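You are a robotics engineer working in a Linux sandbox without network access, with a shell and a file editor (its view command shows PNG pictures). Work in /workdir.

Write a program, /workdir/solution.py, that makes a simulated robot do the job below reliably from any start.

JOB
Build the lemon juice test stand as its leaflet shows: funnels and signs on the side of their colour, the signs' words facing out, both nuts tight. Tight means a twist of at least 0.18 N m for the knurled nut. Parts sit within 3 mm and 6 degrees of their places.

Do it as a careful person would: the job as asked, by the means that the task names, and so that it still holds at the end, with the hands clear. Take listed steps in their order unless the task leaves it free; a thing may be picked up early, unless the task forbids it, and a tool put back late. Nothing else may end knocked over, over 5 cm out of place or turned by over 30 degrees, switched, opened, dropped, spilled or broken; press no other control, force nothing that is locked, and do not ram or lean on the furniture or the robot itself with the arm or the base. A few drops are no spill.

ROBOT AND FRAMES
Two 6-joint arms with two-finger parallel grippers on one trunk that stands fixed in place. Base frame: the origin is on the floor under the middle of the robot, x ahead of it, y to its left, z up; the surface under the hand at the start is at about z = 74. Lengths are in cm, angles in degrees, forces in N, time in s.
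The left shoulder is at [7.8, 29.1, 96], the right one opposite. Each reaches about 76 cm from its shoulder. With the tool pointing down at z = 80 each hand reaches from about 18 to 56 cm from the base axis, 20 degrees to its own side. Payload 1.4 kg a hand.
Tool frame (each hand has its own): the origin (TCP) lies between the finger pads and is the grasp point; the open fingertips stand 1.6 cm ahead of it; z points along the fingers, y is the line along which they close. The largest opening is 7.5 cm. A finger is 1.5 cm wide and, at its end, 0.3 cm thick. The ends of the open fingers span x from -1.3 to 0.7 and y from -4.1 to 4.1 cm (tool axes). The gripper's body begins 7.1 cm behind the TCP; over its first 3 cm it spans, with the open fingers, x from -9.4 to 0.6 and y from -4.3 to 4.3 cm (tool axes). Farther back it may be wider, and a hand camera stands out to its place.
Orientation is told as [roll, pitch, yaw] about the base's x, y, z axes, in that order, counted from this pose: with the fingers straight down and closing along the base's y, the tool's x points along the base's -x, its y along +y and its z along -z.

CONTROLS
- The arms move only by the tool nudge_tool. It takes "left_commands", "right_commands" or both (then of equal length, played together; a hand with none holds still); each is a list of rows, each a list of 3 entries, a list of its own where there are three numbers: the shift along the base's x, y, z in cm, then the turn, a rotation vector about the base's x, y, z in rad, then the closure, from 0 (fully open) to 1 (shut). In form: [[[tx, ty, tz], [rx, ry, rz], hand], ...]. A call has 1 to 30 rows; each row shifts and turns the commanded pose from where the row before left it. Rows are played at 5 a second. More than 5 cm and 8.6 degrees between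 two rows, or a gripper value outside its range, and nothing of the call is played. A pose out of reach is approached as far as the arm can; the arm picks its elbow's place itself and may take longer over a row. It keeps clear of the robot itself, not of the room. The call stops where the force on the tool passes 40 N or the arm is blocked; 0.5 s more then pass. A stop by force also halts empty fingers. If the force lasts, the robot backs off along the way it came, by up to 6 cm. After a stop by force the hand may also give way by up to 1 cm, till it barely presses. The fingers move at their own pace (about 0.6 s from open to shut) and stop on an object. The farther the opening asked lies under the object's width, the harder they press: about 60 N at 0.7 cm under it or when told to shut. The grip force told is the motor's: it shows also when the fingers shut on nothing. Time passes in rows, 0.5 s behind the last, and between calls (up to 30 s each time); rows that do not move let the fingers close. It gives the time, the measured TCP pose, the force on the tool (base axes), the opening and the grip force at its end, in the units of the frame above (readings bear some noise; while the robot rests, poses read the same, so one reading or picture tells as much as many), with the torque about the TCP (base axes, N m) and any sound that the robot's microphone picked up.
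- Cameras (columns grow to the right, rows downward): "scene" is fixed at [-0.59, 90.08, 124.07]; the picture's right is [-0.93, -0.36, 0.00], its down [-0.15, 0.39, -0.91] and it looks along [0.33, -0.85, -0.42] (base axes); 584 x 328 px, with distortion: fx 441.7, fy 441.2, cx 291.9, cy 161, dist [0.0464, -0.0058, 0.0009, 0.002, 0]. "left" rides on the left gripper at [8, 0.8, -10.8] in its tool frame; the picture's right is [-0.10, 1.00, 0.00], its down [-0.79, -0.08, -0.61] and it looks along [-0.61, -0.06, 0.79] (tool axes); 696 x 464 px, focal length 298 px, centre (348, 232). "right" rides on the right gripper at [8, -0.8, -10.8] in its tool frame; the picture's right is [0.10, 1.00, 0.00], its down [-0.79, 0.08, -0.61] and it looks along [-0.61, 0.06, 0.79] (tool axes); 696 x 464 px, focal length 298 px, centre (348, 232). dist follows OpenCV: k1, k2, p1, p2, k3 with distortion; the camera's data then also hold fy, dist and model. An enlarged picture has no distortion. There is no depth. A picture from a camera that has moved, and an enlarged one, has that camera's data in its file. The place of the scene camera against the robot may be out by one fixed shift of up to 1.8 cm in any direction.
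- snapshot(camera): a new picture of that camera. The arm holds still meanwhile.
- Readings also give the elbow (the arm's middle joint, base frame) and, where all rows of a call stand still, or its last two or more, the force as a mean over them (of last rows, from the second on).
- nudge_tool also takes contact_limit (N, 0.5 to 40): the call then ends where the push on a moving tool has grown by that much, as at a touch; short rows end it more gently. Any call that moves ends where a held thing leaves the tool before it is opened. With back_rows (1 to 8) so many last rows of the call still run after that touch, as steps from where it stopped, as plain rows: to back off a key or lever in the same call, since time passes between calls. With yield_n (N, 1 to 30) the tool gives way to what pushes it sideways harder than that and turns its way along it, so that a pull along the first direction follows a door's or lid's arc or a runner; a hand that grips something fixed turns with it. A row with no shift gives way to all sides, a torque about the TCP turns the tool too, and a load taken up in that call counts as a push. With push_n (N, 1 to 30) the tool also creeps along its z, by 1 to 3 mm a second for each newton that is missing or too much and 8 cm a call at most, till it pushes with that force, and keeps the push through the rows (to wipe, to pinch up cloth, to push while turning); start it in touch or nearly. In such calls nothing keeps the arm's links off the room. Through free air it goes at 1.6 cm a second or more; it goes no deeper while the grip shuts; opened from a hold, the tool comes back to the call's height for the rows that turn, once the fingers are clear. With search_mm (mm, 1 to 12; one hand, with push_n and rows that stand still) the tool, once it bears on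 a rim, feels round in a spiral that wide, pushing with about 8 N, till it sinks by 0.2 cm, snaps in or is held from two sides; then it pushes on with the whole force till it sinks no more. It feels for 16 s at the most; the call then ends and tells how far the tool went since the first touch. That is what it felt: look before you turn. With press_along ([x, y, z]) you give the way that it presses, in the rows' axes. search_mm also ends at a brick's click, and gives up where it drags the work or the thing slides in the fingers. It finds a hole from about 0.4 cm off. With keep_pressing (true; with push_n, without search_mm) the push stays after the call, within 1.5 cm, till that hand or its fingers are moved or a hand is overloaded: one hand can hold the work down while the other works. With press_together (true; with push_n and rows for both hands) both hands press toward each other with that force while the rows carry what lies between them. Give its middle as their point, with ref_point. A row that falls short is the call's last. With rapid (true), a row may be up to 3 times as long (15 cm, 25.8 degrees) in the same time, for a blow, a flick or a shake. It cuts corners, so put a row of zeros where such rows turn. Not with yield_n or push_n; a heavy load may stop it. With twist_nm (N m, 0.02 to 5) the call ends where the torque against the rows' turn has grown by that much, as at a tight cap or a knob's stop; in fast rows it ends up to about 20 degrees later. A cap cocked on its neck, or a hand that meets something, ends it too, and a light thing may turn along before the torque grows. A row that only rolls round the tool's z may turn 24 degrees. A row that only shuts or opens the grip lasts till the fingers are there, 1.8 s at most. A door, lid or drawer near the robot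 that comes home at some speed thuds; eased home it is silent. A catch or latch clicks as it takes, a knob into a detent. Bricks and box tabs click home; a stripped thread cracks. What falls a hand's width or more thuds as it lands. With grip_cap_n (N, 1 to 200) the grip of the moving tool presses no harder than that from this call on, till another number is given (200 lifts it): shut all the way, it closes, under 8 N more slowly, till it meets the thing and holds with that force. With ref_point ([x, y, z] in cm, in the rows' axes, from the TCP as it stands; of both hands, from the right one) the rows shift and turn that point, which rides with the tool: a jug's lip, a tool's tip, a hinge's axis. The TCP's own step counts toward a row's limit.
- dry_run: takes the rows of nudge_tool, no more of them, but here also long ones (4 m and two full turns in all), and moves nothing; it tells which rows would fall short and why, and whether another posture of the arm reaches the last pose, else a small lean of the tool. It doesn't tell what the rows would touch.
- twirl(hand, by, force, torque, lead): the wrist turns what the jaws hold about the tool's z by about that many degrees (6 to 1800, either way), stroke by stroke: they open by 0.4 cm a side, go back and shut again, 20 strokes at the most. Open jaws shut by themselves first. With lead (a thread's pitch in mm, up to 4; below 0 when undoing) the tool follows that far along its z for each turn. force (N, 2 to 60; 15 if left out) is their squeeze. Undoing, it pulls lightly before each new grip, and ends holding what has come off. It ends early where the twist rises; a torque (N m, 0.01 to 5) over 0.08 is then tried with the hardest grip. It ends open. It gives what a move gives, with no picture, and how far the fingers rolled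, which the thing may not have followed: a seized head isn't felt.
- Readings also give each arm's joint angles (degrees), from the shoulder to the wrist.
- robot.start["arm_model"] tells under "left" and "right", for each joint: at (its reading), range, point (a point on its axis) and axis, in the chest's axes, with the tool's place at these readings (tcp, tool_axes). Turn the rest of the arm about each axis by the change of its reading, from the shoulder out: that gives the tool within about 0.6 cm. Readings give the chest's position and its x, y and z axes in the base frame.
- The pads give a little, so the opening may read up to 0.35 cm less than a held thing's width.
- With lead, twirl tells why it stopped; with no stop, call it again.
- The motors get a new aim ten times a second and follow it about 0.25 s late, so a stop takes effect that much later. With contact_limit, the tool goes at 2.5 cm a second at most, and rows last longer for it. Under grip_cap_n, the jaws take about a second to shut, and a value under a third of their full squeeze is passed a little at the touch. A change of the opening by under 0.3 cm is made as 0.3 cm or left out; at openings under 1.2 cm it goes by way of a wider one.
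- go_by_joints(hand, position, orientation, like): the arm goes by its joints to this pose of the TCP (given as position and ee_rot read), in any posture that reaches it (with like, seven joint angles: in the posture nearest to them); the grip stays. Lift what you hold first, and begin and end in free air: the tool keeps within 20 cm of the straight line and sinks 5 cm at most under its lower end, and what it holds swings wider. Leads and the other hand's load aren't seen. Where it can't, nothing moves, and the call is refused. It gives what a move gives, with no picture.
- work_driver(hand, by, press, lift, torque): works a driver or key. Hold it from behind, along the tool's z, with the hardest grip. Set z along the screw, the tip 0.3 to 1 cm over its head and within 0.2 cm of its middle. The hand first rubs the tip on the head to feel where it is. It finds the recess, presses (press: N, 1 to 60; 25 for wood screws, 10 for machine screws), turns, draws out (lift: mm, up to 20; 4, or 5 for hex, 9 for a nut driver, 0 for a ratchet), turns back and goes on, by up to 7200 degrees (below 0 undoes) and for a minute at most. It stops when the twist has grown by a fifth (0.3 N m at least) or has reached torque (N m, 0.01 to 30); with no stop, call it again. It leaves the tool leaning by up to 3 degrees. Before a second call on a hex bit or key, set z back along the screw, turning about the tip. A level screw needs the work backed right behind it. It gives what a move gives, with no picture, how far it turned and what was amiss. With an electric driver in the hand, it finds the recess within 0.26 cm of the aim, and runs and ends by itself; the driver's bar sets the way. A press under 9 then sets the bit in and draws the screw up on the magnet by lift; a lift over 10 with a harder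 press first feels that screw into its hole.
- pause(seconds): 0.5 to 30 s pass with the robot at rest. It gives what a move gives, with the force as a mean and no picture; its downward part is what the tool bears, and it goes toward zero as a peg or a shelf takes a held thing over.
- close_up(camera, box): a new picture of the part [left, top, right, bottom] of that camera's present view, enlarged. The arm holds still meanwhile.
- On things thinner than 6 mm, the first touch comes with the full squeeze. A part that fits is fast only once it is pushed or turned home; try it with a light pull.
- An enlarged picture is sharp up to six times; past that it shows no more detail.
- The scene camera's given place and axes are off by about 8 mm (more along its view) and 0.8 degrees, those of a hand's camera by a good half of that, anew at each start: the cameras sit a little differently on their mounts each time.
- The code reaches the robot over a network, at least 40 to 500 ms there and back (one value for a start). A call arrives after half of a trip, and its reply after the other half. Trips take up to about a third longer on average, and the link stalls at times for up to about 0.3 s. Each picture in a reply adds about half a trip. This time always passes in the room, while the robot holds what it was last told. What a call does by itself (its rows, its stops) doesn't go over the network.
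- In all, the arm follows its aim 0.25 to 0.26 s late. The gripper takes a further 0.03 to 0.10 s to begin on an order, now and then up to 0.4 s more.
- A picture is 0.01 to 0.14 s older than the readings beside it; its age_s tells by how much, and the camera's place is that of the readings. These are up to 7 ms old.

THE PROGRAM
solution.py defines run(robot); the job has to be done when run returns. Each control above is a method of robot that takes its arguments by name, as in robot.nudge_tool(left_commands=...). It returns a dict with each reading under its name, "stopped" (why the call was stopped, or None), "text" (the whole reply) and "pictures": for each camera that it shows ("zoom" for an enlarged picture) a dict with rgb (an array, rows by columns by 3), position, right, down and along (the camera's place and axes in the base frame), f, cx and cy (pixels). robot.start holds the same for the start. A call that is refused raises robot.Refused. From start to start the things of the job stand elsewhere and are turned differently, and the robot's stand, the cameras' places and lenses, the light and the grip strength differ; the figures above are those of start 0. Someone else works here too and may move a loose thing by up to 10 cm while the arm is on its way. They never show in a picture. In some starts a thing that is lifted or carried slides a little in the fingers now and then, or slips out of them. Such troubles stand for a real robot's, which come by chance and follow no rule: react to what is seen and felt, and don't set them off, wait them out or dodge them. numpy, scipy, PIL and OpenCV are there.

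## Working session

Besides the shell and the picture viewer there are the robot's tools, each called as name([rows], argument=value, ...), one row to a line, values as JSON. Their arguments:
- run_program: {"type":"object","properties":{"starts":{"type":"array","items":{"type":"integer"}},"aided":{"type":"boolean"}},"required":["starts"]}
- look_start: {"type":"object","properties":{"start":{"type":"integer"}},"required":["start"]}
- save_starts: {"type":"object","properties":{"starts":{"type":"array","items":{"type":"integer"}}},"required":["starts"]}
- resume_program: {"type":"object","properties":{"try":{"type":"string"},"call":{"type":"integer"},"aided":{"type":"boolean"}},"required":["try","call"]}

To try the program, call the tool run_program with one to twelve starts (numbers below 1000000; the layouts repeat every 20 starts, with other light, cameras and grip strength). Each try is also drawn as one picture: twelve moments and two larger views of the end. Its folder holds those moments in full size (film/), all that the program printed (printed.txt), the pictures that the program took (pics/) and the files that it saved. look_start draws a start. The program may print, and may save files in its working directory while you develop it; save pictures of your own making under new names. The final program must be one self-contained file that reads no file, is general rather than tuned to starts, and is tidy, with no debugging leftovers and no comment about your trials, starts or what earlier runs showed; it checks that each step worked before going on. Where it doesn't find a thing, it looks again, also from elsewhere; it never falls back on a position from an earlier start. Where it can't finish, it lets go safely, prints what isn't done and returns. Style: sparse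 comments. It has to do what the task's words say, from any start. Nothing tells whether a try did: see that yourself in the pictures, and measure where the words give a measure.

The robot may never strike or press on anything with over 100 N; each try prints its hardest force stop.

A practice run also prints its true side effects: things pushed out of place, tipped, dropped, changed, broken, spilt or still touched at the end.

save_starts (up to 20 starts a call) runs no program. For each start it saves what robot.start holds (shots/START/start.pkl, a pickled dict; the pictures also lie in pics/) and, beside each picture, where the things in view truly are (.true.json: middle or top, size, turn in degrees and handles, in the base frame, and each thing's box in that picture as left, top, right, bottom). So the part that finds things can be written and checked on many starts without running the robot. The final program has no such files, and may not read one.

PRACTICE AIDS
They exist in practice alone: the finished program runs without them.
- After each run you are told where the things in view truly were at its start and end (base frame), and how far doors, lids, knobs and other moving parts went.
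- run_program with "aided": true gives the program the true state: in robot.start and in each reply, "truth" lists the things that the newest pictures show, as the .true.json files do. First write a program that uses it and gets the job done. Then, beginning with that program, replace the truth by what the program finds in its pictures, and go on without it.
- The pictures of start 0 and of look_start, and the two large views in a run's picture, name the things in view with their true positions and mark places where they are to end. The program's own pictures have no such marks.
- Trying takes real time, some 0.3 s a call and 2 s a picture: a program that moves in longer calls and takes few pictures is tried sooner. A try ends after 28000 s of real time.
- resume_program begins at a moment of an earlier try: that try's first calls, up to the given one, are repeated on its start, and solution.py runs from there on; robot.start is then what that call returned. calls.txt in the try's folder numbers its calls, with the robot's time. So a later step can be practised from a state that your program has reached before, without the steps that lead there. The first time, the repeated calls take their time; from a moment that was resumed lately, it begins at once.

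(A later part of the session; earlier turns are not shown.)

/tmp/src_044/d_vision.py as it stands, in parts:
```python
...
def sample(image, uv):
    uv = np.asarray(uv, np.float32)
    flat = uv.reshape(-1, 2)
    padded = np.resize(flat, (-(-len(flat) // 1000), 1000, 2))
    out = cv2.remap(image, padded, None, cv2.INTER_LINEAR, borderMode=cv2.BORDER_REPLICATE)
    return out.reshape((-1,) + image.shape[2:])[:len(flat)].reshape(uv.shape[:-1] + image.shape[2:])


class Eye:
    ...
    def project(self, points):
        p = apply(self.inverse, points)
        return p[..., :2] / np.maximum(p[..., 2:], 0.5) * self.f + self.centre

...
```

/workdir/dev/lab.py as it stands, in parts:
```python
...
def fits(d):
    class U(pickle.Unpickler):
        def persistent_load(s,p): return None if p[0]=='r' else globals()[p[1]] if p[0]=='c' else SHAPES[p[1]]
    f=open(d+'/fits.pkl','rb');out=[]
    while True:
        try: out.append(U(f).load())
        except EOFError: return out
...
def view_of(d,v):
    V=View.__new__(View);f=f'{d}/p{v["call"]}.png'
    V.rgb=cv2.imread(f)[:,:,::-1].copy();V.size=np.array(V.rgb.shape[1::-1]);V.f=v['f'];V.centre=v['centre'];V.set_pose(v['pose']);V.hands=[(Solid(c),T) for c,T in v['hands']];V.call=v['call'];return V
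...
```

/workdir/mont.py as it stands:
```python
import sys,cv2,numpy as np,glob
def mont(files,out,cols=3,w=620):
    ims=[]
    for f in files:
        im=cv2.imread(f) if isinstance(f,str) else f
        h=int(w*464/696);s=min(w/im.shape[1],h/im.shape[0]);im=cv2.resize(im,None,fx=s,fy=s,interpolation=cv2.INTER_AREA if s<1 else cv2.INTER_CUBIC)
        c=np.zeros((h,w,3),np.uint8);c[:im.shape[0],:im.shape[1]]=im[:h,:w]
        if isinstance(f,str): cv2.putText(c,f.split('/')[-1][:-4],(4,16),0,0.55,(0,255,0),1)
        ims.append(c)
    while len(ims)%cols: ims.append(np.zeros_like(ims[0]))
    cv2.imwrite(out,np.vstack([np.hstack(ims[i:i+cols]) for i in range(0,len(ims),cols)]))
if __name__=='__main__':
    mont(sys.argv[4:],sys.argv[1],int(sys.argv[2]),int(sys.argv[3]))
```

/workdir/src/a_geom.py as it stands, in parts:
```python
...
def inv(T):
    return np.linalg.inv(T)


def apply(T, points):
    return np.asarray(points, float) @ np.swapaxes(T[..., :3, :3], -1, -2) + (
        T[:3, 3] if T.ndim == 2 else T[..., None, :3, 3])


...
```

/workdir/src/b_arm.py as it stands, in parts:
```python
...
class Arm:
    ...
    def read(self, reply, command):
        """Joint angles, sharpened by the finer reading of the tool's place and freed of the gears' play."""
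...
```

View /workdir/v/a.png

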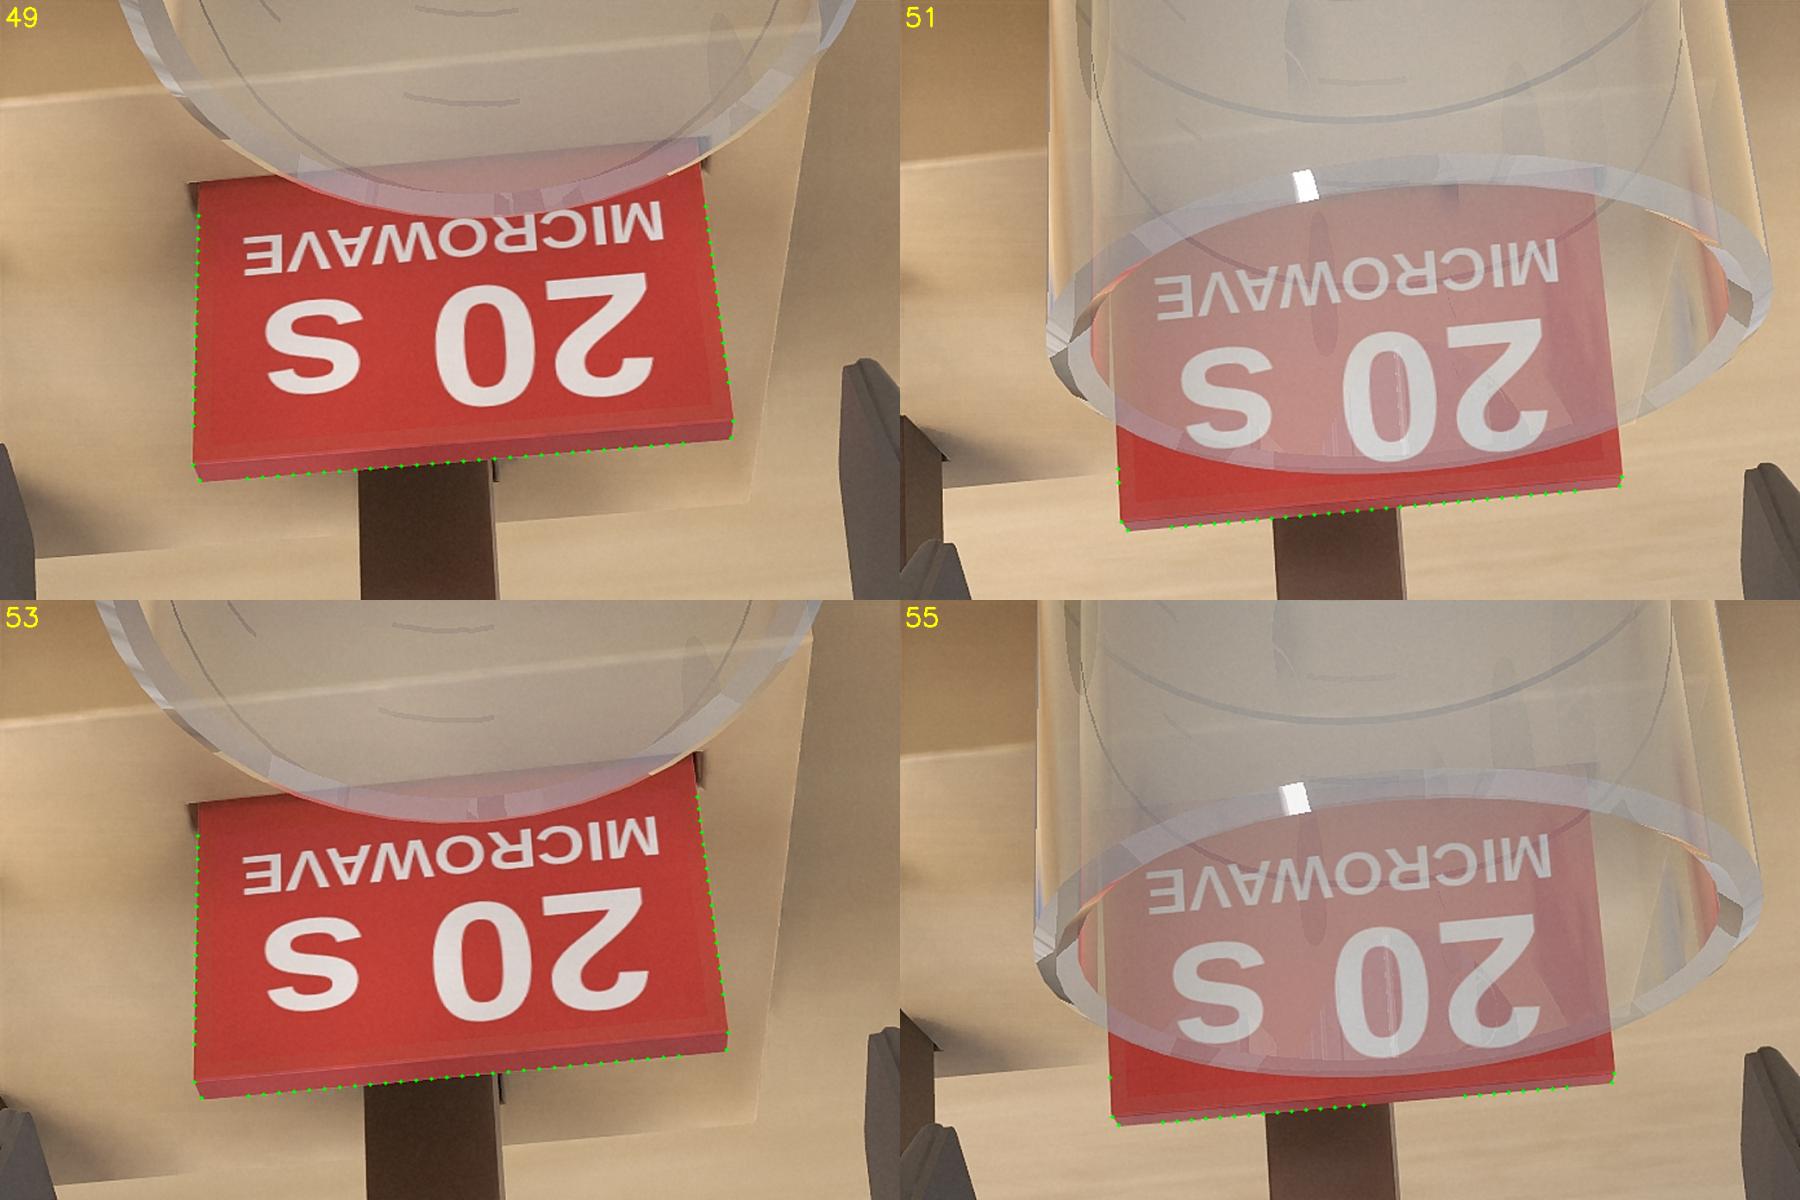

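```bash
cd /workdir && cat show.py; grep -a "words" runs/04[78]_start*/say.txt | awk -F'words' '{print $1 $2}' | grep -v start113 | cut -c6-90
```

```text
exec(open('/workdir/dev/lab.py').read())
a=sys.argv[1].split(':');d=rundir(*a);calls=[int(c) for c in sys.argv[2:]]
show(d,calls,cols=min(len(calls),2 if len(calls)<=4 else 3),w=900 if len(calls)<=4 else 620)
047_start80/say.txt:     [ 0.28  0.07 -0.37  0.07]
047_start80/say.txt:     [ 0.28  0.07 -0.29  0.07]
047_start81/say.txt:     [ 0.05  0.07 -0.37  0.07]
047_start81/say.txt:     [ 0.07 -0.44  0.07 -0.32]
047_start81/say.txt:     [ 0.28  0.07 -0.3   0.07]
047_start82/say.txt:     [-0.49  0.07 -0.3   0.07]
047_start82/say.txt:     [ 0.07 -0.68  0.07 -0.27]
047_start82/say.txt:     [-0.74  0.07 -0.18  0.07]
047_start82/say.txt:     [ 0.07 -0.75  0.07 -0.17]
047_start84/say.txt:     [ 0.23  0.07 -0.34  0.07]
047_start84/say.txt:     [ 0.01  0.07 -0.28  0.07]
047_start86/say.txt:     [-0.77  0.07 -0.28  0.07]
047_start86/say.txt:     [ 0.07 -1.03  0.07 -0.25]
047_start86/say.txt:     [-0.31  0.07 -0.24  0.07]
047_start87/say.txt:     [-1.24  0.07 -0.22  0.07]
047_start87/say.txt:     [ 0.07 -1.24  0.07 -0.23]
047_start87/say.txt:     [-0.95  0.07 -0.18  0.07]
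047_start88/say.txt:     [ 0.12  0.07 -0.27  0.07]
047_start89/say.txt:     [-0.8   0.07 -0.27  0.07]
047_start89/say.txt:     [ 0.07 -1.07  0.07 -0.24]
047_start89/say.txt:     [ 0.02  0.07 -0.27  0.07]
047_start91/say.txt:     [ 0.31  0.07 -0.38  0.07]
047_start91/say.txt:     [ 0.14  0.07 -0.29  0.07]
047_start92/say.txt:     [ 0.27  0.07 -0.3   0.07]
047_start93/say.txt:     [-1.52  0.07 -0.34  0.07]
047_start93/say.txt:     [-0.39  0.07 -0.58  0.07]
047_start93/say.txt:     [ 0.07  0.05  0.07 -0.39]
047_start93/say.txt:     [ 0.07 -1.22  0.07 -0.63]
047_start93/say.txt:     [-0.47  0.07 -0.59  0.07]
047_start93/say.txt:     [-1.14  0.07 -0.72  0.07]
047_start93/say.txt:     [ 0.07  0.2   0.07 -0.36]
047_start93/say.txt:     [-1.57  0.07 -0.33  0.07]
047_start93/say.txt:     [ 0.07 -1.54  0.07 -0.34]
047_start93/say.txt:     [ 0.2   0.07 -0.3   0.07]
047_start94/say.txt:     [-1.16  0.07 -0.24  0.07]
047_start94/say.txt:     [ 0.07 -1.19  0.07 -0.23]
047_start94/say.txt:     [-0.42  0.07 -0.22  0.07]
048_start100/say.txt:     [-0.36  0.07 -0.32  0.07]
048_start100/say.txt:     [ 0.07 -0.15  0.07 -0.35]
048_start100/say.txt:     [ 0.28  0.07 -0.29  0.07]
048_start103/say.txt:     [ 0.23  0.07 -0.39  0.07]
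048_start103/say.txt:     [-0.35  0.07 -0.24  0.07]
048_start103/say.txt:     [ 0.07 -0.49  0.07 -0.23]
048_start105/say.txt:     [ 0.03  0.07 -0.36  0.07]
048_start105/say.txt:     [ 0.07 -0.81  0.07 -0.28]
048_start105/say.txt:     [ 0.29  0.07 -0.3   0.07]
048_start108/say.txt:     [-0.36  0.07 -0.31  0.07]
048_start108/say.txt:     [ 0.07 -0.25  0.07 -0.33]
048_start108/say.txt:     [-0.3   0.07 -0.24  0.07]
048_start108/say.txt:     [ 0.07 -0.34  0.07 -0.24]
048_start110/say.txt:     [-0.57  0.07 -0.3   0.07]
048_start110/say.txt:     [ 0.07 -0.59  0.07 -0.29]
048_start110/say.txt:     [-0.06  0.07 -0.26  0.07]
048_start110/say.txt:     [ 0.07 -0.16  0.07 -0.25]
048_start111/say.txt:     [-0.57  0.07 -0.3   0.07]
048_start111/say.txt:     [ 0.07 -0.35  0.07 -0.33]
048_start111/say.txt:     [ 0.28  0.07 -0.29  0.07]
048_start115/say.txt:     [-0.37  0.07 -0.32  0.07]
048_start115/say.txt:     [ 0.07 -0.4   0.07 -0.32]
048_start115/say.txt:     [-0.49  0.07 -0.3   0.07]
048_start115/say.txt:     [ 0.07 -0.43  0.07 -0.22]
048_start116/say.txt:     [-0.31  0.07 -0.32  0.07]
048_start116/say.txt:     [ 0.07 -0.28  0.07 -0.32]
048_start116/say.txt:     [ 0.24  0.07 -0.29  0.07]
048_start117/say.txt:     [ 0.1   0.07 -0.29  0.07]
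048_start118/say.txt:     [-0.91  0.07 -0.27  0.07]
048_start118/say.txt:     [ 0.07  0.08  0.07 -0.35]
048_start118/say.txt:     [-0.92  0.07 -0.27  0.07]
048_start118/say.txt:     [ 0.07 -0.05  0.07 -0.35]
048_start118/say.txt:     [ 0.08  0.07 -0.28  0.07]
048_start119/say.txt:     [-1.11  0.07 -0.24  0.07]
048_start119/say.txt:     [ 0.07 -1.02  0.07 -0.25]
048_start119/say.txt:     [ 0.07  0.07 -0.28  0.07]
```

```bash
cd /workdir && ls runs/048_start105/film | tr '\n' ' '; python3 -c "
from PIL import Image
print(Image.open('runs/048_start105/film.png').size)"
```

```text
00_0s.png 01_57s.png 02_130s.png 03_228s.png 04_363s.png 05_567s.png 06_888s.png 07_1106s.png 08_1368s.png 09_1691s.png 10_2086s.png 11_2499s.png (1280, 1000)
```

View /workdir/runs/048_start105/film.png

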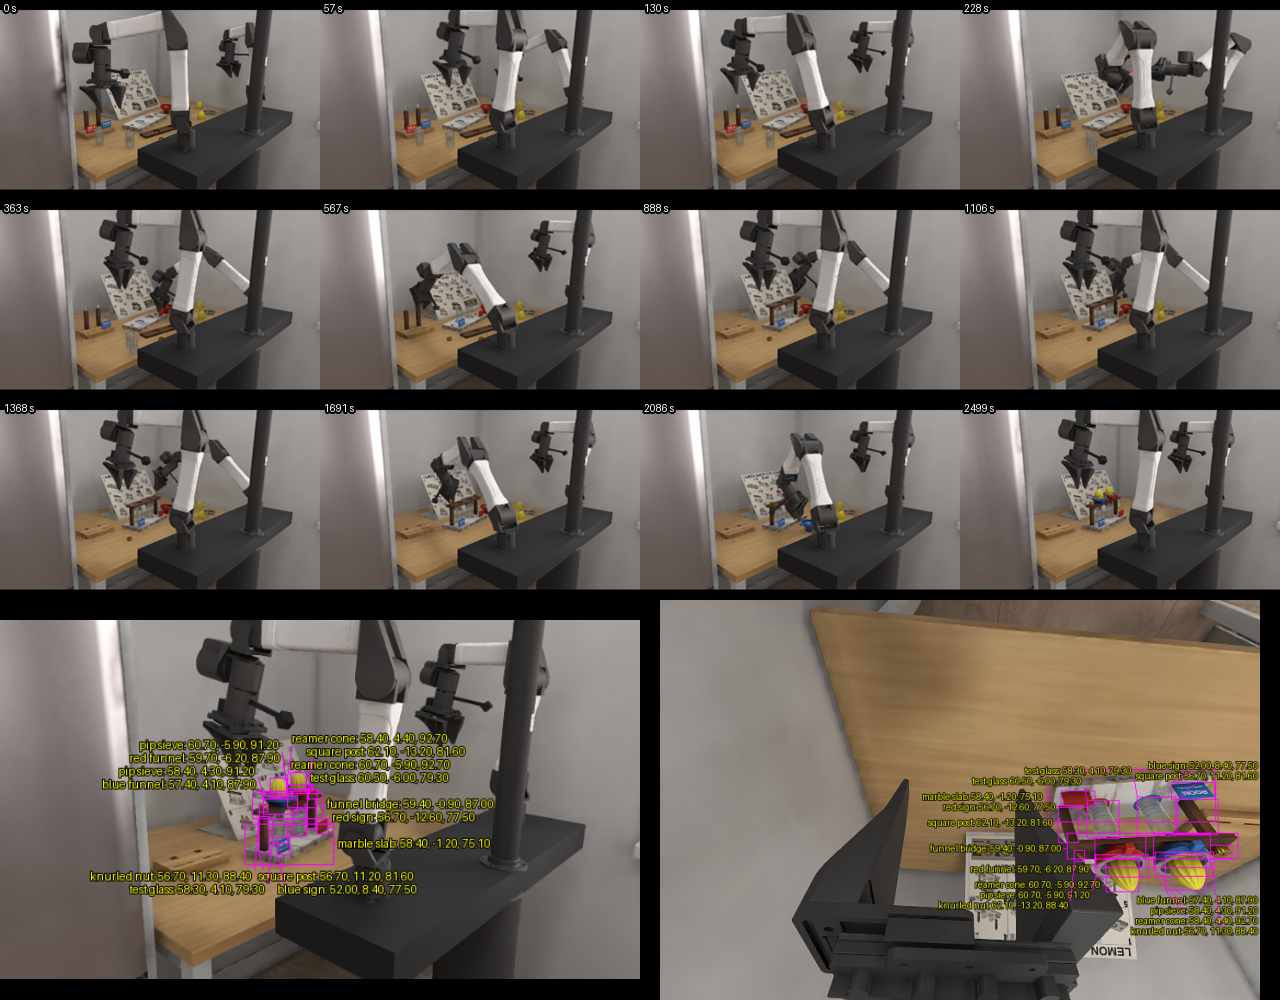

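```bash
cd /workdir && cat dev/lab.py; grep -n "sign\|^class\|    def \|^def " src/c_shapes.py; ls runs/048_start105 | grep -v "^p[0-9]"; tail -5 runs/048_start105/printed.txt; tail -3 runs/048_start105/calls.txt
```

```text
import sys,glob,os,pickle,time
sys.path.insert(0,'/workdir')
for _f in sorted(glob.glob('/workdir/src/*.py')): exec(compile(open(_f).read(),_f,'exec'))
from mont import mont
from lay import things
np.set_printoptions(precision=2,suppress=True,linewidth=200)
class Fake: pass
def rundir(n,s=None): return glob.glob(f'/workdir/runs/{int(n):03d}_start{"*" if s is None else s}')[0]
def survey_data(d,cal=True):
    r=Fake();r.start=pickle.load(open(d+'/log.pkl','rb'))[0][2];room=Room(r);A={a.name:a for a in room.arms};V=[]
    for p in pickle.load(open(d+'/views.pkl','rb')):
        a=A[p['arm']];a.q=a.command=p['posture'];V.append(View(p,a,[]))
    def repose():
        for v in V: T=v.arm.tool_at(v.posture);v.set_pose(T@v.arm.camera_mount());v.hands=hand_solids(T,7.5)
    repose()
    if os.path.exists(d+'/cal.pkl'): S,F=pickle.load(open(d+'/cal.pkl','rb'))
    else:
        S=[(i,v.inverse@f.pose) for i,v in enumerate(V[:18]) for f in [slab_in(v)] if f];F={a.name:fingers_in([v for v in V if v.arm is a]) for a in room.arms}
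        pickle.dump((S,F),open(d+'/cal.pkl','wb'))
    S=[(V[i],T) for i,T in S];F={A[k]:f for k,f in F.items()}
    slab=calibrate(room.arms,S,F);repose()
    return room,V,S,F,slab
def overlay(view,shape,T,E=None,size=420,pad=15,col=(0,255,0)):
    if E is None:
        eye=apply(inv(T),view.eye);E=shape.outline(eye)
        for s in shape.solids: E=E[~s.hides(eye,E[:,:3],-.04)]
    u=view.project(apply(T,E[:,:3]));lo=u.min(0)-pad;hi=u.max(0)+pad;k=min(size*1.5/(hi-lo)[0],size/(hi-lo)[1]);c=(lo+hi)/2
    o=np.array([size*.75,size/2])-c*k
    im=cv2.warpAffine((255*(view.rgb[:,:,::-1]/255.)**.75).astype(np.uint8),np.array([[k,0,o[0]],[0,k,o[1]]]),(int(size*1.5),size),flags=cv2.INTER_CUBIC)
    for p in u*k+o: cv2.circle(im,(int(p[0]*16),int(p[1]*16)),14,col,-1,cv2.LINE_AA,4)
    return im
KIND={'marble slab':'slab','funnel bridge':'bridge','square post':'post','test glass':'glass','knurled nut':'nut','pip sieve':'sieve','reamer cone':'cone','post holder':'rack'}
def true_parts(i,slab=None,T=None):
    out=[]
    for t in (T or things(i%20)):
        n=t['name'];k=KIND.get(n) or n.split()[1];P=standing(t['centre'][0],t['centre'][1],t['foot_top_z'][0],t['yaw'])
        if k=='funnel': P=P@shift(y=.95)
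        out.append(Part(k,P,None if n in KIND else n.split()[0]))
    if slab is not None:
        D=slab@inv([p for p in out if p.kind=='slab'][0].pose)
        for p in out: p.pose=D@p.pose
    return out
import io
def fits(d):
    class U(pickle.Unpickler):
        def persistent_load(s,p): return None if p[0]=='r' else globals()[p[1]] if p[0]=='c' else SHAPES[p[1]]
    f=open(d+'/fits.pkl','rb');out=[]
    while True:
        try: out.append(U(f).load())
        except EOFError: return out
def ck(d,call):
    class U(pickle.Unpickler):
        def persistent_load(s,p): return None if p[0]=='r' else globals()[p[1]] if p[0]=='c' else SHAPES[p[1]]
    return U(open(glob.glob(f'{d}/ck_{call:04d}_*')[0],'rb')).load()
def view_of(d,v):
    V=View.__new__(View);f=f'{d}/p{v["call"]}.png'
    V.rgb=cv2.imread(f)[:,:,::-1].copy();V.size=np.array(V.rgb.shape[1::-1]);V.f=v['f'];V.centre=v['centre'];V.set_pose(v['pose']);V.hands=[(Solid(c),T) for c,T in v['hands']];V.call=v['call'];return V
def refit(d,F,**k): return Fit(SHAPES[F['kind']],F['guess'],k.pop('spread',F['spread']),[view_of(d,v) for v in F['views']],[(Solid(c),T) for c,T in F['others']],**k)
def show(d,calls,out='v/a.png',cols=3,w=620):
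    """pictures with the visible edge samples of all fits made on them"""
    FS=fits(d);ims=[]
    for c in calls:
        im=None
        for F in FS:
            for v in F['views']:
                if v['call']!=c: continue
                V=view_of(d,v)
                if im is None: im=cv2.resize((255*(V.rgb[:,:,::-1]/255.)**.75).astype(np.uint8),None,fx=1.5,fy=1.5,interpolation=cv2.INTER_CUBIC)
                f=Fit.__new__(Fit);f.shape=SHAPES[F['kind']];f.views=[V];f.blockers=[[(Solid(c_),T) for c_,T in F['others']]+V.hands]
                E=f.samples(F['pose'])[0]
                for p in (V.project(apply(F['pose'],E[:,:3]))+.5)*1.5-.5: cv2.circle(im,(int(p[0]*16),int(p[1]*16)),30,(0,255,0) if F['match']>.3 else (255,0,255),-1,cv2.LINE_AA,4)
        if im is None: im=cv2.imread(f'{d}/p{c}.png')
        cv2.putText(im,str(c),(5,30),0,1,(0,255,255),2);ims.append(im)
    mont(ims,out,cols,w)
def dims(make,p0,recs,sig=.1,iters=5,widths=(.2,.15,.1,.07,.05),loose=1.):
    """recs: (dir, fit record). Joint Gauss-Newton on the shape's parameters and all poses."""
    names=list(p0);p=np.array([p0[n] for n in names],float);p_0=p.copy();mk=lambda p:make(**dict(zip(names,p)))
    D=[]
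    for d,F in recs:
        f=Fit.__new__(Fit);f.views=[view_of(d,v) for v in F['views']][-1:];f.guess=F['pose'];f.spread=F['spread']*loose;f.images=[v.smooth() for v in f.views]
        f.blockers=[[(Solid(c),T) for c,T in F['others']]+v.hands for v in f.views];f.z=np.zeros(6);D.append(f)
    for width in widths:
      for rep in range(2):
        S=mk(p);Sp=[mk(p+1e-3*e) for e in np.eye(len(p))];H=np.eye(len(p))/sig**2;g=-(p-p_0)/sig**2;keep=[];ms=[]
        for f in D:
            v=f.views[0];poses=f.pose_at(f.z+np.vstack([np.zeros(6),1e-3*np.eye(6)]));T=poses[0];eye=apply(inv(T),v.eye);E=S.outline(eye);m=np.ones(len(E),bool)
            for so in S.solids: m&=~so.hides(eye,E[:,:3],-.04)
            P=apply(T,E[:,:3]);m&=v.inside(v.project(P),5)&v.sees(P,f.blockers[0],-.1)
            u,n=f.across(v,poses,E[m]);sc=v.scale(T[:3,3]);reach=max(width*sc,2);off,w=f.nearest_edges(f.images[0],u[0],n[0],reach);noise=np.hypot(.5,.015*sc)
            A=((u[1:]-u[0])*n[0]).sum(-1).T/1e-3/noise;b=off/noise
            B=np.array([((v.project(apply(T,o[m,:3]))-u[0])*n[0]).sum(-1)/1e-3/noise if len(o)==len(m) else 0*b for o in (s.outline(eye) for s in Sp)]).T
            w2=.3*w/(1+(b/(reach/noise/2.5))**2);Haa=A.T@(A*w2[:,None])+np.eye(6);Hab=A.T@(B*w2[:,None]);ga=A.T@(w2*b)-f.z;K=np.linalg.inv(Haa)
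            H+=B.T@(B*w2[:,None])-Hab.T@K@Hab;g+=B.T@(w2*b)-Hab.T@K@ga;keep.append((K,Hab,ga));ms.append(np.mean(w*np.exp(-.5*(b/1.5)**2)))
        dp=np.linalg.solve(H,g);p=p+dp
        for f,(K,Hab,ga) in zip(D,keep): f.z=f.z+K@(ga-Hab@dp)
    print({n:(round(float(x),3),round(float(s),3)) for n,x,s in zip(names,p,np.sqrt(np.diag(np.linalg.inv(H))))},np.array(ms))
    return mk(p),D
def recs(kind,runs,least=.3):
    return [(rundir(*(r if isinstance(r,tuple) else (r,))),F) for r in runs for F in fits(rundir(*(r if isinstance(r,tuple) else (r,)))) if F['kind']==kind and F['match']>least]
def show_dims(S,D,idx,cols=3):
    mont([overlay(D[i].views[0],S,D[i].pose_at(D[i].z)) for i in idx],'v/a.png',cols,620)
def motion_log(d,room=None):
    """per nudge call and arm: (call, arm, commands, q before, q after)"""
    L=pickle.load(open(d+'/log.pkl','rb'));k=next(i for i,l in enumerate(L) if l)
    if room is None: r=Fake();r.start=L[k][2];room=Room(r)
    out=[]
    for i,(name,kw,r) in list(enumerate(L))[k+1:] if not k else [(i,L[i]) for i in range(k+1,len(L))]:
        if name!='nudge_tool' or 'refused' in r: continue
        for a in room.arms:
            rows=kw.get(a.name+'_commands')
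            if rows:
                T=forward(a.side,a.command);C=[a.command]
                for t,w,_ in rows: T=moved(T,np.r_[t,np.degrees(w)]);C.append(inverse(a.side,T))
                q0=a.q.copy();a.command=C[-1];a.read(r,r['stopped']);out.append((i,a,np.array(C),q0,a.q.copy()))
    return out
def bench(d):
    """room with calibrated arms, survey views, slab pose"""
    L=pickle.load(open(d+'/log.pkl','rb'));n=int(sorted(glob.glob(d+'/ck_*survey*'))[0].split('ck_')[1][:4]);old=ck(d,n)
    r=Fake();r.start=L[0][2];room=Room(r);V=[];A={a.name:a for a in room.arms}
    for a,o in zip(room.arms,old.arms): a.errors=o.errors
    for i,(name,kw,rep) in enumerate(L[:n+1]):
        if 'left_joint angles' in rep:
            for a in room.arms: a.read(rep,None)
        if name=='snapshot':
            a=A[kw['camera']];p=dict(rep['pictures'][a.name]);p['rgb']=cv2.imread(f'{d}/p{i}.png')[:,:,::-1].copy();v=View(p,a,hand_solids(a.tool,7.5));v.call=i;V.append(v)
    for a in room.arms: a.wood=wood_of([v for v in V if v.arm is a])
    return room,V,old.parts[0].pose
3:def edge(a, b, n, inset=0.1):
11:def frame(hx, hy, z, counts, x=0.0, y=0.0):
16:def uprights(hx, hy, z0, z1, n, x=0.0, y=0.0):
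21:def circle(r, z, n, x=0.0, y=0.0):
25:def creases(corners, spacing):
36:def grid(xs, ys, zs):
40:class Shape:
45:    def __init__(self, solids, edges, spots, flanks=(), period=0, creases=np.zeros((0, 12))):
56:    def levelled(self, T):
59:    def outline(self, eye):
76:def on_leaflet(y, up):
80:def make_shapes():
95:    sign = Shape(
137:    return dict(leaflet=leaflet, slab=slab, bridge=bridge, sign=sign, post=post, glass=glass, nut=nut,
141:def joined(*placed):
153:def finger_back(z):
157:def finger_thickness(z):
161:def finger_solid(z0, z1, s):
171:def hand_solids(T, opening):
175:def finger_edges(opening):
187:def hand_balls(side, opening):
200:class Part:
201:    def __init__(self, kind, pose, colour=None):
208:    def solids(self, pose=None):
212:def corners_of(part, pose=None):
calls.txt
ck_0046_survey.pkl
ck_0140_sign1.pkl
ck_0170_sign-1.pkl
ck_0206_glass1.pkl
ck_0240_glass-1.pkl
ck_0292_post1.pkl
ck_0323_post-1.pkl
ck_0385_bridge0.pkl
ck_0595_nut1.pkl
ck_0829_nut-1.pkl
ck_0862_funnel1.pkl
ck_0914_funnel-1.pkl
ck_0942_sieve1.pkl
ck_0990_sieve-1.pkl
ck_1041_cone1.pkl
ck_1073_cone-1.pkl
film
film.png
fits.pkl
log.pkl
pics
printed.txt
say.txt
solution.py
The stand is built.
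1078 2489.5 s nudge_tool
1079 2489.9 s snapshot
1080 2499.0 s nudge_tool
```

```bash
cd /workdir && cat src/c_shapes.py src/f_calib.py
```

```text
# ---------------------------------------------------------------- shapes of the parts and of the hand

def edge(a, b, n, inset=0.1):
    """Edge samples: rows of a point and the direction of the edge there."""
    a, b = np.array(a, float), np.array(b, float)
    inset = min(inset, 0.5 / norm(b - a))
    points = a + np.linspace(inset, 1 - inset, n)[:, None] * (b - a)
    return np.hstack([points, np.tile((b - a) / norm(b - a), (n, 1))])


def frame(hx, hy, z, counts, x=0.0, y=0.0):
    c = [(x - hx, y - hy, z), (x + hx, y - hy, z), (x + hx, y + hy, z), (x - hx, y + hy, z)]
    return np.vstack([edge(c[i], c[(i + 1) % 4], counts[i % 2]) for i in range(4)])


def uprights(hx, hy, z0, z1, n, x=0.0, y=0.0):
    return np.vstack([edge((x + i * hx, y + j * hy, z0), (x + i * hx, y + j * hy, z1), n)
                      for i in (-1, 1) for j in (-1, 1)])


def circle(r, z, n, x=0.0, y=0.0):
    return np.hstack([ring(r, z, n, x, y), ring(1, 0, n)[:, [1, 0, 2]] * [-1, 1, 0]])


def creases(corners, spacing):
    """Edge samples of a convex body, each followed by the normals of the two faces that meet there."""
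    hull, found = ConvexHull(corners), []
    for i, k in np.ndindex(hull.neighbors.shape):
        normals = hull.equations[[i, hull.neighbors[i, k]], :3]
        if i < hull.neighbors[i, k] and normals[0] @ normals[1] < 0.999:
            a, b = corners[np.delete(hull.simplices[i], k)]
            found += [np.r_[row, normals.ravel()] for row in edge(a, b, int(norm(b - a) / spacing))]
    return np.array(found)


def grid(xs, ys, zs):
    return np.array(list(itertools.product(xs, ys, zs)), float)


class Shape:
    """A part with its origin in the middle of its foot; it looks the same after a turn by period (0: any turn).

    spots show its colour. Flanks (round walls, as r0, z0, r1, z1) and creases count only where they bound its outline."""

    def __init__(self, solids, edges, spots, flanks=(), period=0, creases=np.zeros((0, 12))):
        self.solids, self.edges, self.spots = solids, np.vstack([np.zeros((0, 6)), *edges]), spots
        self.flanks, self.period, self.creases = flanks, period, creases
        corners = np.vstack([s.corners for s in solids])
        self.height, self.radius = corners[:, 2].max(), norm(corners[:, :2]).max()
        self.skin = np.vstack([s.skin(1.3) for s in solids])
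        self.corners, self.middle = corners, shift(z=self.height / 2)
        inner = np.vstack([p + 0.3 * (s.middle - p) / np.maximum(norm(s.middle - p), 0.3)[:, None]
                           for s in solids for p in [s.skin(1.3)]])
        self.body = np.random.default_rng(0).permutation(inner)[:60]

    def levelled(self, T):
        return upright(T) if lean_of(T) < min(6, 28 / self.radius) else T

    def outline(self, eye):
        facing = np.einsum("nij,nj->ni", self.creases[:, 6:].reshape(-1, 2, 3), eye - self.creases[:, :3])
        found = [self.edges, self.creases[facing.prod(1) < 0, :6]]
        for r0, z0, r1, z1 in self.flanks:
            c = (r0 + (r1 - r0) / (z1 - z0) * (eye[2] - z0)) / max(norm(eye[:2]), 1e-6)
            if abs(c) < 0.95:
                for a in np.arctan2(eye[1], eye[0]) + np.arccos(c) * np.array([1, -1]):
                    u = np.array([np.cos(a), np.sin(a)])
                    found.append(edge([*r0 * u, z0], [*r1 * u, z1], int(2.5 * np.hypot(z1 - z0, r1 - r0)) + 1))
        return np.vstack(found)


SLAB_TOP, SLOT_X, SLOT_Y, SOCKET_X, RING_X, ROW_Y = 2.2, 10.8, -4.2, 12.5, 5.2, 1.0
POST_WOOD, POST_TOP, BRIDGE_TOP, FUNNEL_TOP, NUT_TOP = 11.8, 14.0, 1.2, 5.4, 1.6
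CONE_RIB = [(2.4, 0), (2.4, 0.9), (2.4, 1.85), (2.32, 2.43), (2.14, 3.04), (1.86, 3.65), (1.48, 4.25), (0.98, 4.86), (0.36, 5.32)]


def on_leaflet(y, up):
    return 0.5 * up, y, 0.4 + 0.866 * up


def make_shapes():
    both = (-1, 1)
    slab = Shape(
        [block((-14.8, 14.8), (-6, 6), (0, SLAB_TOP))],
        [frame(14.8, 6, SLAB_TOP, (36, 14))]
        + [frame(2.86, 0.26, SLAB_TOP, (9, 1), s * SLOT_X, SLOT_Y) for s in both]
        + [frame(0.945, 0.945, SLAB_TOP, (4, 4), s * SOCKET_X, ROW_Y) for s in both]
        + [circle(r, SLAB_TOP, 28, s * RING_X, ROW_Y) for s in both for r in (2.675, 2.13)],
        grid((-13.8, -9.5, -1.5, 1.5, 9.5, 13.8), (-5.3, -2, 4.8), [SLAB_TOP]), period=360)
    bridge = Shape(
        [block((-14.2, 14.2), (-2.8, 2.8), (0, BRIDGE_TOP))],
        [frame(14.19, 2.79, z, (40, 12)) for z in (0, BRIDGE_TOP)]
        + [circle(r, z, n, s * x, 0) for z in (0, BRIDGE_TOP) for s in both for r, x, n in ((1.89, RING_X, 32), (0.355, SOCKET_X, 12))],
        grid((-13.5, -11, -8.5, -2, 0, 2, 8.5, 11, 13.5), (-2.1, 0, 2.1), [BRIDGE_TOP]), period=180)
    plate = np.vstack([grid((-2.8, 2.8), (-0.2, 0.2), (0.12, 4.6)), grid((-2.68, 2.68), (-0.08, 0.08), [0])])
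    sign = Shape(
        [Solid(plate)], [], np.vstack([grid((-2.4, -1.2, 0, 1.2, 2.4), [0], (1.5, 4.3)), grid((-2.5, 2.5), [0], (2.4, 3.4))]),
        period=360, creases=creases(plate, 0.19))
    post = Shape(
        [block((-0.9, 0.9), (-0.9, 0.9), (0, POST_WOOD)), drum((0.3, POST_WOOD), (0.3, 13.85), (0.2, POST_TOP))],
        [uprights(0.895, 0.895, 0.1, POST_WOOD, 16), frame(0.895, 0.895, POST_WOOD, (4, 4)), frame(0.9, 0.9, 0.1, (5, 5)),
         circle(0.2, POST_TOP + 0.02, 8)],
        grid([0], [0], np.linspace(3.5, 11, 10)), [(0.293, POST_WOOD, 0.293, 13.85)], 90)
    glass = Shape(
        [drum((1.87, 0), (2.2, 7.6))],
        [circle(2.2, 7.6, 40), circle(1.95, 7.6, 30), circle(1.87, 0, 36)]
        + [circle(1.87 + 0.043 * z, z, 12) for z in (1.6, 2.64, 3.68, 4.72)],
        np.vstack([ring(1.2, z, 5) for z in (1.2, 3, 5, 6.8)]), [(1.87, 0, 2.2, 7.6)])
    nut = Shape(
        [drum((0.9, 0), (0.9, 0.4)), drum((1.22, 0.4), (1.22, NUT_TOP))],
        [circle(1.21, NUT_TOP, 36), circle(0.341, NUT_TOP, 20), circle(1.24, 0.39, 36), circle(0.341, 0, 20), circle(0.91, 0, 26)],
        np.vstack([ring(0.8, NUT_TOP, 8), ring(0.6, 0.5, 4)]), [(1.24, 0.4, 1.24, NUT_TOP)])
    funnel = Shape(
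        [drum((1.83, 0), (1.83, 2.34)), drum((1.83, 2.34), (4.25, 4.19), (4.25, FUNNEL_TOP)),
         block((-0.7, 0.7), (-6.1, -4.1), (4.34, 5.33))],
        [circle(4.25, FUNNEL_TOP, 56), circle(3.935, FUNNEL_TOP, 40), circle(4.25, 4.19, 40), circle(1.83, 0, 32),
         frame(0.697, 0.95, 5.33, (4, 6), 0, -5.15), frame(0.697, 0.95, 4.34, (4, 6), 0, -5.15),
         uprights(0.697, 0, 4.34, 5.33, 2, 0, -6.1)],
        ring(3.4, 5.0, 14), [(1.83, 0, 1.83, 2.34), (1.83, 2.34, 4.25, 4.19)], 360)
    sieve = Shape(
        [drum((3.4, 0), (3.8, 1)), drum((4.3, 1.0), (4.3, 1.3)), block((-0.66, 0.66), (-0.66, 0.66), (1, 3.0))],
        [circle(4.3, 1.3, 56), circle(3.54, 1.3, 40), circle(4.3, 1.0, 30), frame(0.503, 0.503, 3.2, (4, 4)),
         frame(0.664, 0.664, 3.0, (3, 3)), uprights(0.664, 0.664, 1.3, 3.0, 6)],
        np.vstack([ring(3.9, 1.3, 12), ring(1.8, 0.5, 6)]), period=90)
    ribs = np.stack([ring(r, z, 12) for r, z in CONE_RIB], 1)
    socket = Shape([block((-2, 2), (-2, 2), (0, 1))], [frame(0.69, 0.69, 0, (8, 8))], None)
    cone = Shape(
        [Solid(np.vstack([*ribs, ring(2.4, 0, 24)]))],
        [circle(2.395, 0, 72)] + [edge(a, b, 2 if a[2] < 3 else 1, 0.25) for rib in ribs for a, b in zip(rib, rib[1:])],
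        np.vstack([ring(1.6, 1, 6), ring(1.3, 3, 6), ring(0.3, 4.6, 2)]), period=90)
    rack = Shape(
        [block((-8.5, 8.5), (-5, 5), (0, 2.4))], [frame(8.5, 5, 2.4, (20, 12)), frame(8.5, 5, 0, (20, 12))],
        grid([0], [0], [2.4]), period=360)
    board = [on_leaflet(y, up) for y, up in ((-21, 0), (21, 0), (21, 29.7), (-21, 29.7))]
    leaflet = Shape(
        [Solid(board + [(x, y, 0) for x in (0, 17) for y in (-21, 21)])],
        [edge(board[i - 1], board[i], 30, 0.03) for i in range(4)], None, period=360)
    return dict(leaflet=leaflet, slab=slab, bridge=bridge, sign=sign, post=post, glass=glass, nut=nut,
                funnel=funnel, sieve=sieve, cone=cone, socket=socket, rack=rack)


def joined(*placed):
    """One shape out of several, given as (kind, offset)."""
    solids = [Solid(s.corners + offset) for kind, offset in placed for s in SHAPES[kind].solids]
    edges = [SHAPES[kind].edges + np.pad(offset, (0, 3)) for kind, offset in placed]
    folds = np.vstack([SHAPES[kind].creases + np.pad(offset, (0, 9)) for kind, offset in placed])
    return Shape(solids, edges, None, period=360, creases=folds)


SHAPES = make_shapes()
SHAPES["frame"] = joined(("slab", np.zeros(3)), *(("post", np.array([s * SOCKET_X, ROW_Y, SLAB_TOP - 1.6])) for s in (-1, 1)))


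def finger_back(z):
    return -0.67 - 0.95 * (1.6 - z)


def finger_thickness(z):
    return np.interp(z, (-5.8, -2.4, -1, 1.6), (3.0, 1.25, 0.65, 0.25))


def finger_solid(z0, z1, s):
    return Solid([(x, s * y, z) for z in (z0, z1) for x in (finger_back(z), 0.6) for y in (0, finger_thickness(z))])


FINGERS = {s: [finger_solid(1.6, -1, s), finger_solid(-1, -7.1, s)] for s in (-1, 1)}
PALM = block((-9.4, 0.8), (-4.6, 4.6), (-10.2, -7))
WRIST = block((-9, -1), (-3.4, 3.4), (-22, -10.2))
CAMERA = Solid(np.vstack([grid((7, 10.2), (-2.4, 2.4), (-13.2, -10)), grid([-1], (-1.6, 1.6), (-13.6, -11.4))]))


def hand_solids(T, opening):
    return [(PALM, T), (WRIST, T)] + [(f, T @ shift(y=s * opening / 2)) for s in (-1, 1) for f in FINGERS[s]]


def finger_edges(opening):
    """The outline of both fingertips as the hand's own camera sees it."""
    found = []
    for s in (-1, 1):
        y = s * (opening / 2 + 0.12)
        found += [edge((finger_back(1.6), y, 1.6), (finger_back(-2), y, -2), 14),
                  edge((finger_back(1.6), y, 1.6), (0.6, y, 1.6), 6, 0.2),
                  edge((0.6, y, 1.6), (0.6, y + s * 0.25, 1.6), 4, 0.35),
                  edge((0.6, y + s * 0.25, 1.6), (0.6, y + s * 0.6, -1), 12)]
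    return np.vstack(found)


def hand_balls(side, opening):
    """Balls (x, y, z, radius, 1 for the fingers' ends) that fill the hand and its camera."""
    balls = []
    for z in (1.5, 0.7, -0.2, -1.2, -2.4, -3.8, -5.6):
        half = finger_thickness(z) / 2
        for x in np.linspace(0.6 - half, finger_back(z) + half, 2 if z > 1 else 3 if z > -2 else 4):
            balls += [(x, s * (opening / 2 + half), z, half, z > -2) for s in (-1, 1)]
    balls += [(x, y, -8.6, 1.7, 0) for x in (-8, -5.6, -3.2, -0.8) for y in (-3.1, 0, 3.1)]
    balls += [(-4.4, 0, z, 3.6, 0) for z in (-11.5, -14.5, -17.5)] + [(-8, 0, -11, 2, 0)]
    balls += [(8.6, 0.8 * side, -11.6, 1.8, 0)] + [(x, 0.6 * side, -12.3, 1.0, 0) for x in (6.6, 4.6, 2.6, 0.6)]
    return np.array(balls)


class Part:
    def __init__(self, kind, pose, colour=None):
        self.kind, self.pose, self.colour = kind, pose, colour or kind
        self.shape = SHAPES[kind]
        self.name = f"{colour} {kind}" if colour else kind
        self.done, self.keyed = False, kind != "cone"
        self.setbacks, self.margin = [], 0.85

    def solids(self, pose=None):
        return [(s, self.pose if pose is None else pose) for s in self.shape.solids]


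def corners_of(part, pose=None):
    return apply(part.pose if pose is None else pose, part.shape.corners)


# ---------------------------------------------------------------- calibration on the slab

ERROR_SIZES = np.array([2.0] * 6 + [0.7] * 3 + [0.4] * 3 + [0.5] * 3)


def from_above(view, image, z, xs, ys):
    """The image as it lies on the level z, rows along x, and where that is in plain view."""
    points = np.stack(np.broadcast_arrays(xs[:, None], ys[None, :], z), -1)
    uv = view.project(points)
    return sample(image, uv), view.inside(uv) & (apply(view.inverse, points)[..., 2] > 5)


def chroma(rgb):
    log = np.log(rgb.astype(np.float32) + 8)
    return np.stack([log[..., 0] - log[..., 1], log[..., 2] - log[..., 1], log[..., 1]], -1)


def slab_in(view):
    """The slab as one view shows it, found by its red and its blue ring."""
    cell = 0.3
    xs, ys = np.arange(22, 85, cell), np.arange(-35, 40, cell)
    tint, seen = from_above(view, chroma(view.smooth()), TABLE + SLAB_TOP, xs, ys)
    r = cell * np.hypot(*np.mgrid[-14:15, -14:15])
    band, around = np.abs(r - 2.4) < 0.4, (r < 1.4) | ((r > 3.3) & (r < 4))
    kernel = (band / band.sum() - around / around.sum()).astype(np.float32)
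    peaks = []
    for strength in (tint[..., 0], tint[..., 1] - tint[..., 0]):
        score = cv2.filter2D(strength, -1, kernel) * ndimage.binary_erosion(seen, iterations=8)
        i, j = np.nonzero((score == ndimage.maximum_filter(score, 13)) & (score > 0.08))
        peaks.append([(score[a, b], np.array([xs[a], ys[b]])) for a, b in zip(i, j)])
    pairs = [(min(s, t), red, blue) for (s, red), (t, blue) in itertools.product(*peaks)
             if abs(norm(red - blue) - 2 * RING_X) < 1.6]
    for _, red, blue in sorted(pairs, key=lambda pair: -pair[0])[:3]:
        yaw = np.degrees(np.arctan2(*(red - blue)[::-1]))
        guess = standing(*(red + blue) / 2, TABLE, yaw) @ shift(y=-ROW_Y)
        sight = guess[:3, 3] - view.eye
        spread = np.diag([0.25, 0.25, 0.25, 2.5, 2.5, 1.5])
        spread[:3, 2] = sight * 0.05
        fit = Fit(SHAPES["slab"], guess, spread, [view])
        if fit.match > 0.55 and fit.count > 170:
            return fit
    return None


def fingers_in(views):
    """The tool's pose in its camera, from the fingertips in the mean of several pictures."""
    first = views[0]
    arm = first.arm
    picture = dict(rgb=np.mean([v.rgb for v in views], 0), f=first.f, cx=first.centre[0] + 0.5, cy=first.centre[1] + 0.5)
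    view = View(picture, arm, [])
    view.set_pose(arm.mount)
    shape = Shape([PALM], [finger_edges(FULL_OPENING)], None)
    fit = Fit(shape, np.eye(4), spread_in(arm.mount, np.eye(4), ERROR_SIZES[9:]), [view])
    return inv(arm.mount) @ fit.pose if fit.match > 0.5 else None


def calibrate(arms, sightings, fingers):
    """Sets the arms' errors so that all sightings agree on one level slab, and returns its pose."""
    def slab_by(view, seen, errors):
        return view.arm.tool_at(view.posture, errors) @ view.arm.camera_mount(errors) @ seen

    def residuals(x):
        errors = dict(zip(arms, x[3:].reshape(2, 15)))
        slab = standing(x[0], x[1], TABLE, x[2])
        found = np.array([slab_by(view, seen, errors[view.arm]) for view, seen in sightings])
        out = [(step_to(slab, found) / [0.08, 0.08, 0.08, 0.3, 0.3, 0.15]).ravel()]
        for arm in arms:
            out.append(errors[arm] / ERROR_SIZES)
            if fingers.get(arm) is not None:
                tips = shift(z=1.0)
                out.append(step_to(tips, arm.camera_mount(errors[arm]) @ fingers[arm] @ tips) / [0.03, 0.03, 0.03, 1, 1.5, 0.3])
        return np.concatenate(out)

    first = slab_by(*sightings[0], sightings[0][0].arm.errors)
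    x = np.r_[first[:2, 3], yaw_of(first), arms[0].errors, arms[1].errors]
    x = least_squares(residuals, least_squares(residuals, x).x, loss="soft_l1", f_scale=2).x
    for arm, errors in zip(arms, x[3:].reshape(2, 15)):
        arm.errors = errors
    return standing(x[0], x[1], TABLE, x[2])


def telling_postures(room, arm, slab, count):
    """Views of the slab that tell most about the arm's errors, in a short order."""
    q = room.viewpoints(arm, apply(slab, [0, 0, SLAB_TOP]), (30, 56), 6000)
    q = q[(np.abs(q[:, 0]) < 65) & (q[:, 1] > -15)]
    cameras = arm.tool_at(q) @ arm.camera_mount()
    ends = apply(inv(cameras) @ slab, grid((-14.8, 14.8), (-6, 6), [SLAB_TOP]))
    uv = ends[..., :2] / ends[..., 2:]
    good = (np.abs(uv) < [1.05, 0.7]).all((1, 2)) & (uv[..., 1].max(1) < -0.05) & (uv[..., 1].min(1) > -0.68)
    good &= cameras[:, 2, 3] - TABLE > 0.5 * norm(cameras[:, :3, 3] - slab[:3, 3])
    q, seen = q[good], inv(cameras[good]) @ slab
    if not len(q):
        return []
    slopes = [step_to(slab, arm.tool_at(q, e) @ arm.camera_mount(e) @ seen) for e in arm.errors + np.diag(ERROR_SIZES) / 10]
    J = np.stack(slopes, -1) * 10 / np.array([0.08, 0.08, 0.08, 0.3, 0.3, 0.15])[:, None]
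    gains, known, chosen = np.swapaxes(J, 1, 2) @ J, np.eye(15), []
    for _ in range(count):
        best = np.linalg.slogdet(known + gains)[1].argmax()
        known = known + gains[best]
        gains[np.abs(q - q[best]).max(1) < 12] = 0
        chosen.append(q[best])
    return sorted(chosen, key=lambda posture: posture[5])
```

```bash
cd /workdir && cat > /tmp/w1.py <<'EOF'
exec(open('/workdir/dev/lab.py').read())
data=[]
for d in sorted(glob.glob('runs/04[478]_start*')):
    last=None;n=0
    for F in fits(d):
        if F['kind']!='sign' or F['match']<.6: continue
        v=F['views'][-1]
        if v['call']==last: continue
        last=v['call']
        T=F['pose'];eye=apply(inv(T),v['pose'][:3,3])
        if abs(eye[1])<5 or v['f']<400: continue
        n+=1
        if n>14: continue
        data.append((d,F))
print(len(data));pickle.dump([(d,dict(F,others=F['others'])) for d,F in data],open('/tmp/signs.pkl','wb'))
ims=[]
rng=np.random.default_rng(0)
for i in sorted(rng.choice(len(data),70,replace=False)):
    d,F=data[i];V=view_of(d,F['views'][-1]);T=F['pose'];s=np.sign(apply(inv(T),V.eye)[1])
    xs,zs=np.arange(-2.8,2.8,.04)*-s,np.arange(4.6,0,-.04)
    P=np.stack(np.broadcast_arrays(xs[None,:],s*.2,zs[:,None]),-1)
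    im=sample(V.rgb,V.project(apply(T,P.reshape(-1,3))).reshape(len(zs),len(xs),2))[:,:,::-1].copy()
    cv2.putText(im,f'{i} {"-+"[int(s>0)]}',(2,12),0,.45,(0,255,255),1);ims.append(im)
mont(ims,'v/a.png',10,160)
EOF
python3 /tmp/w1.py
```

```text
464
```

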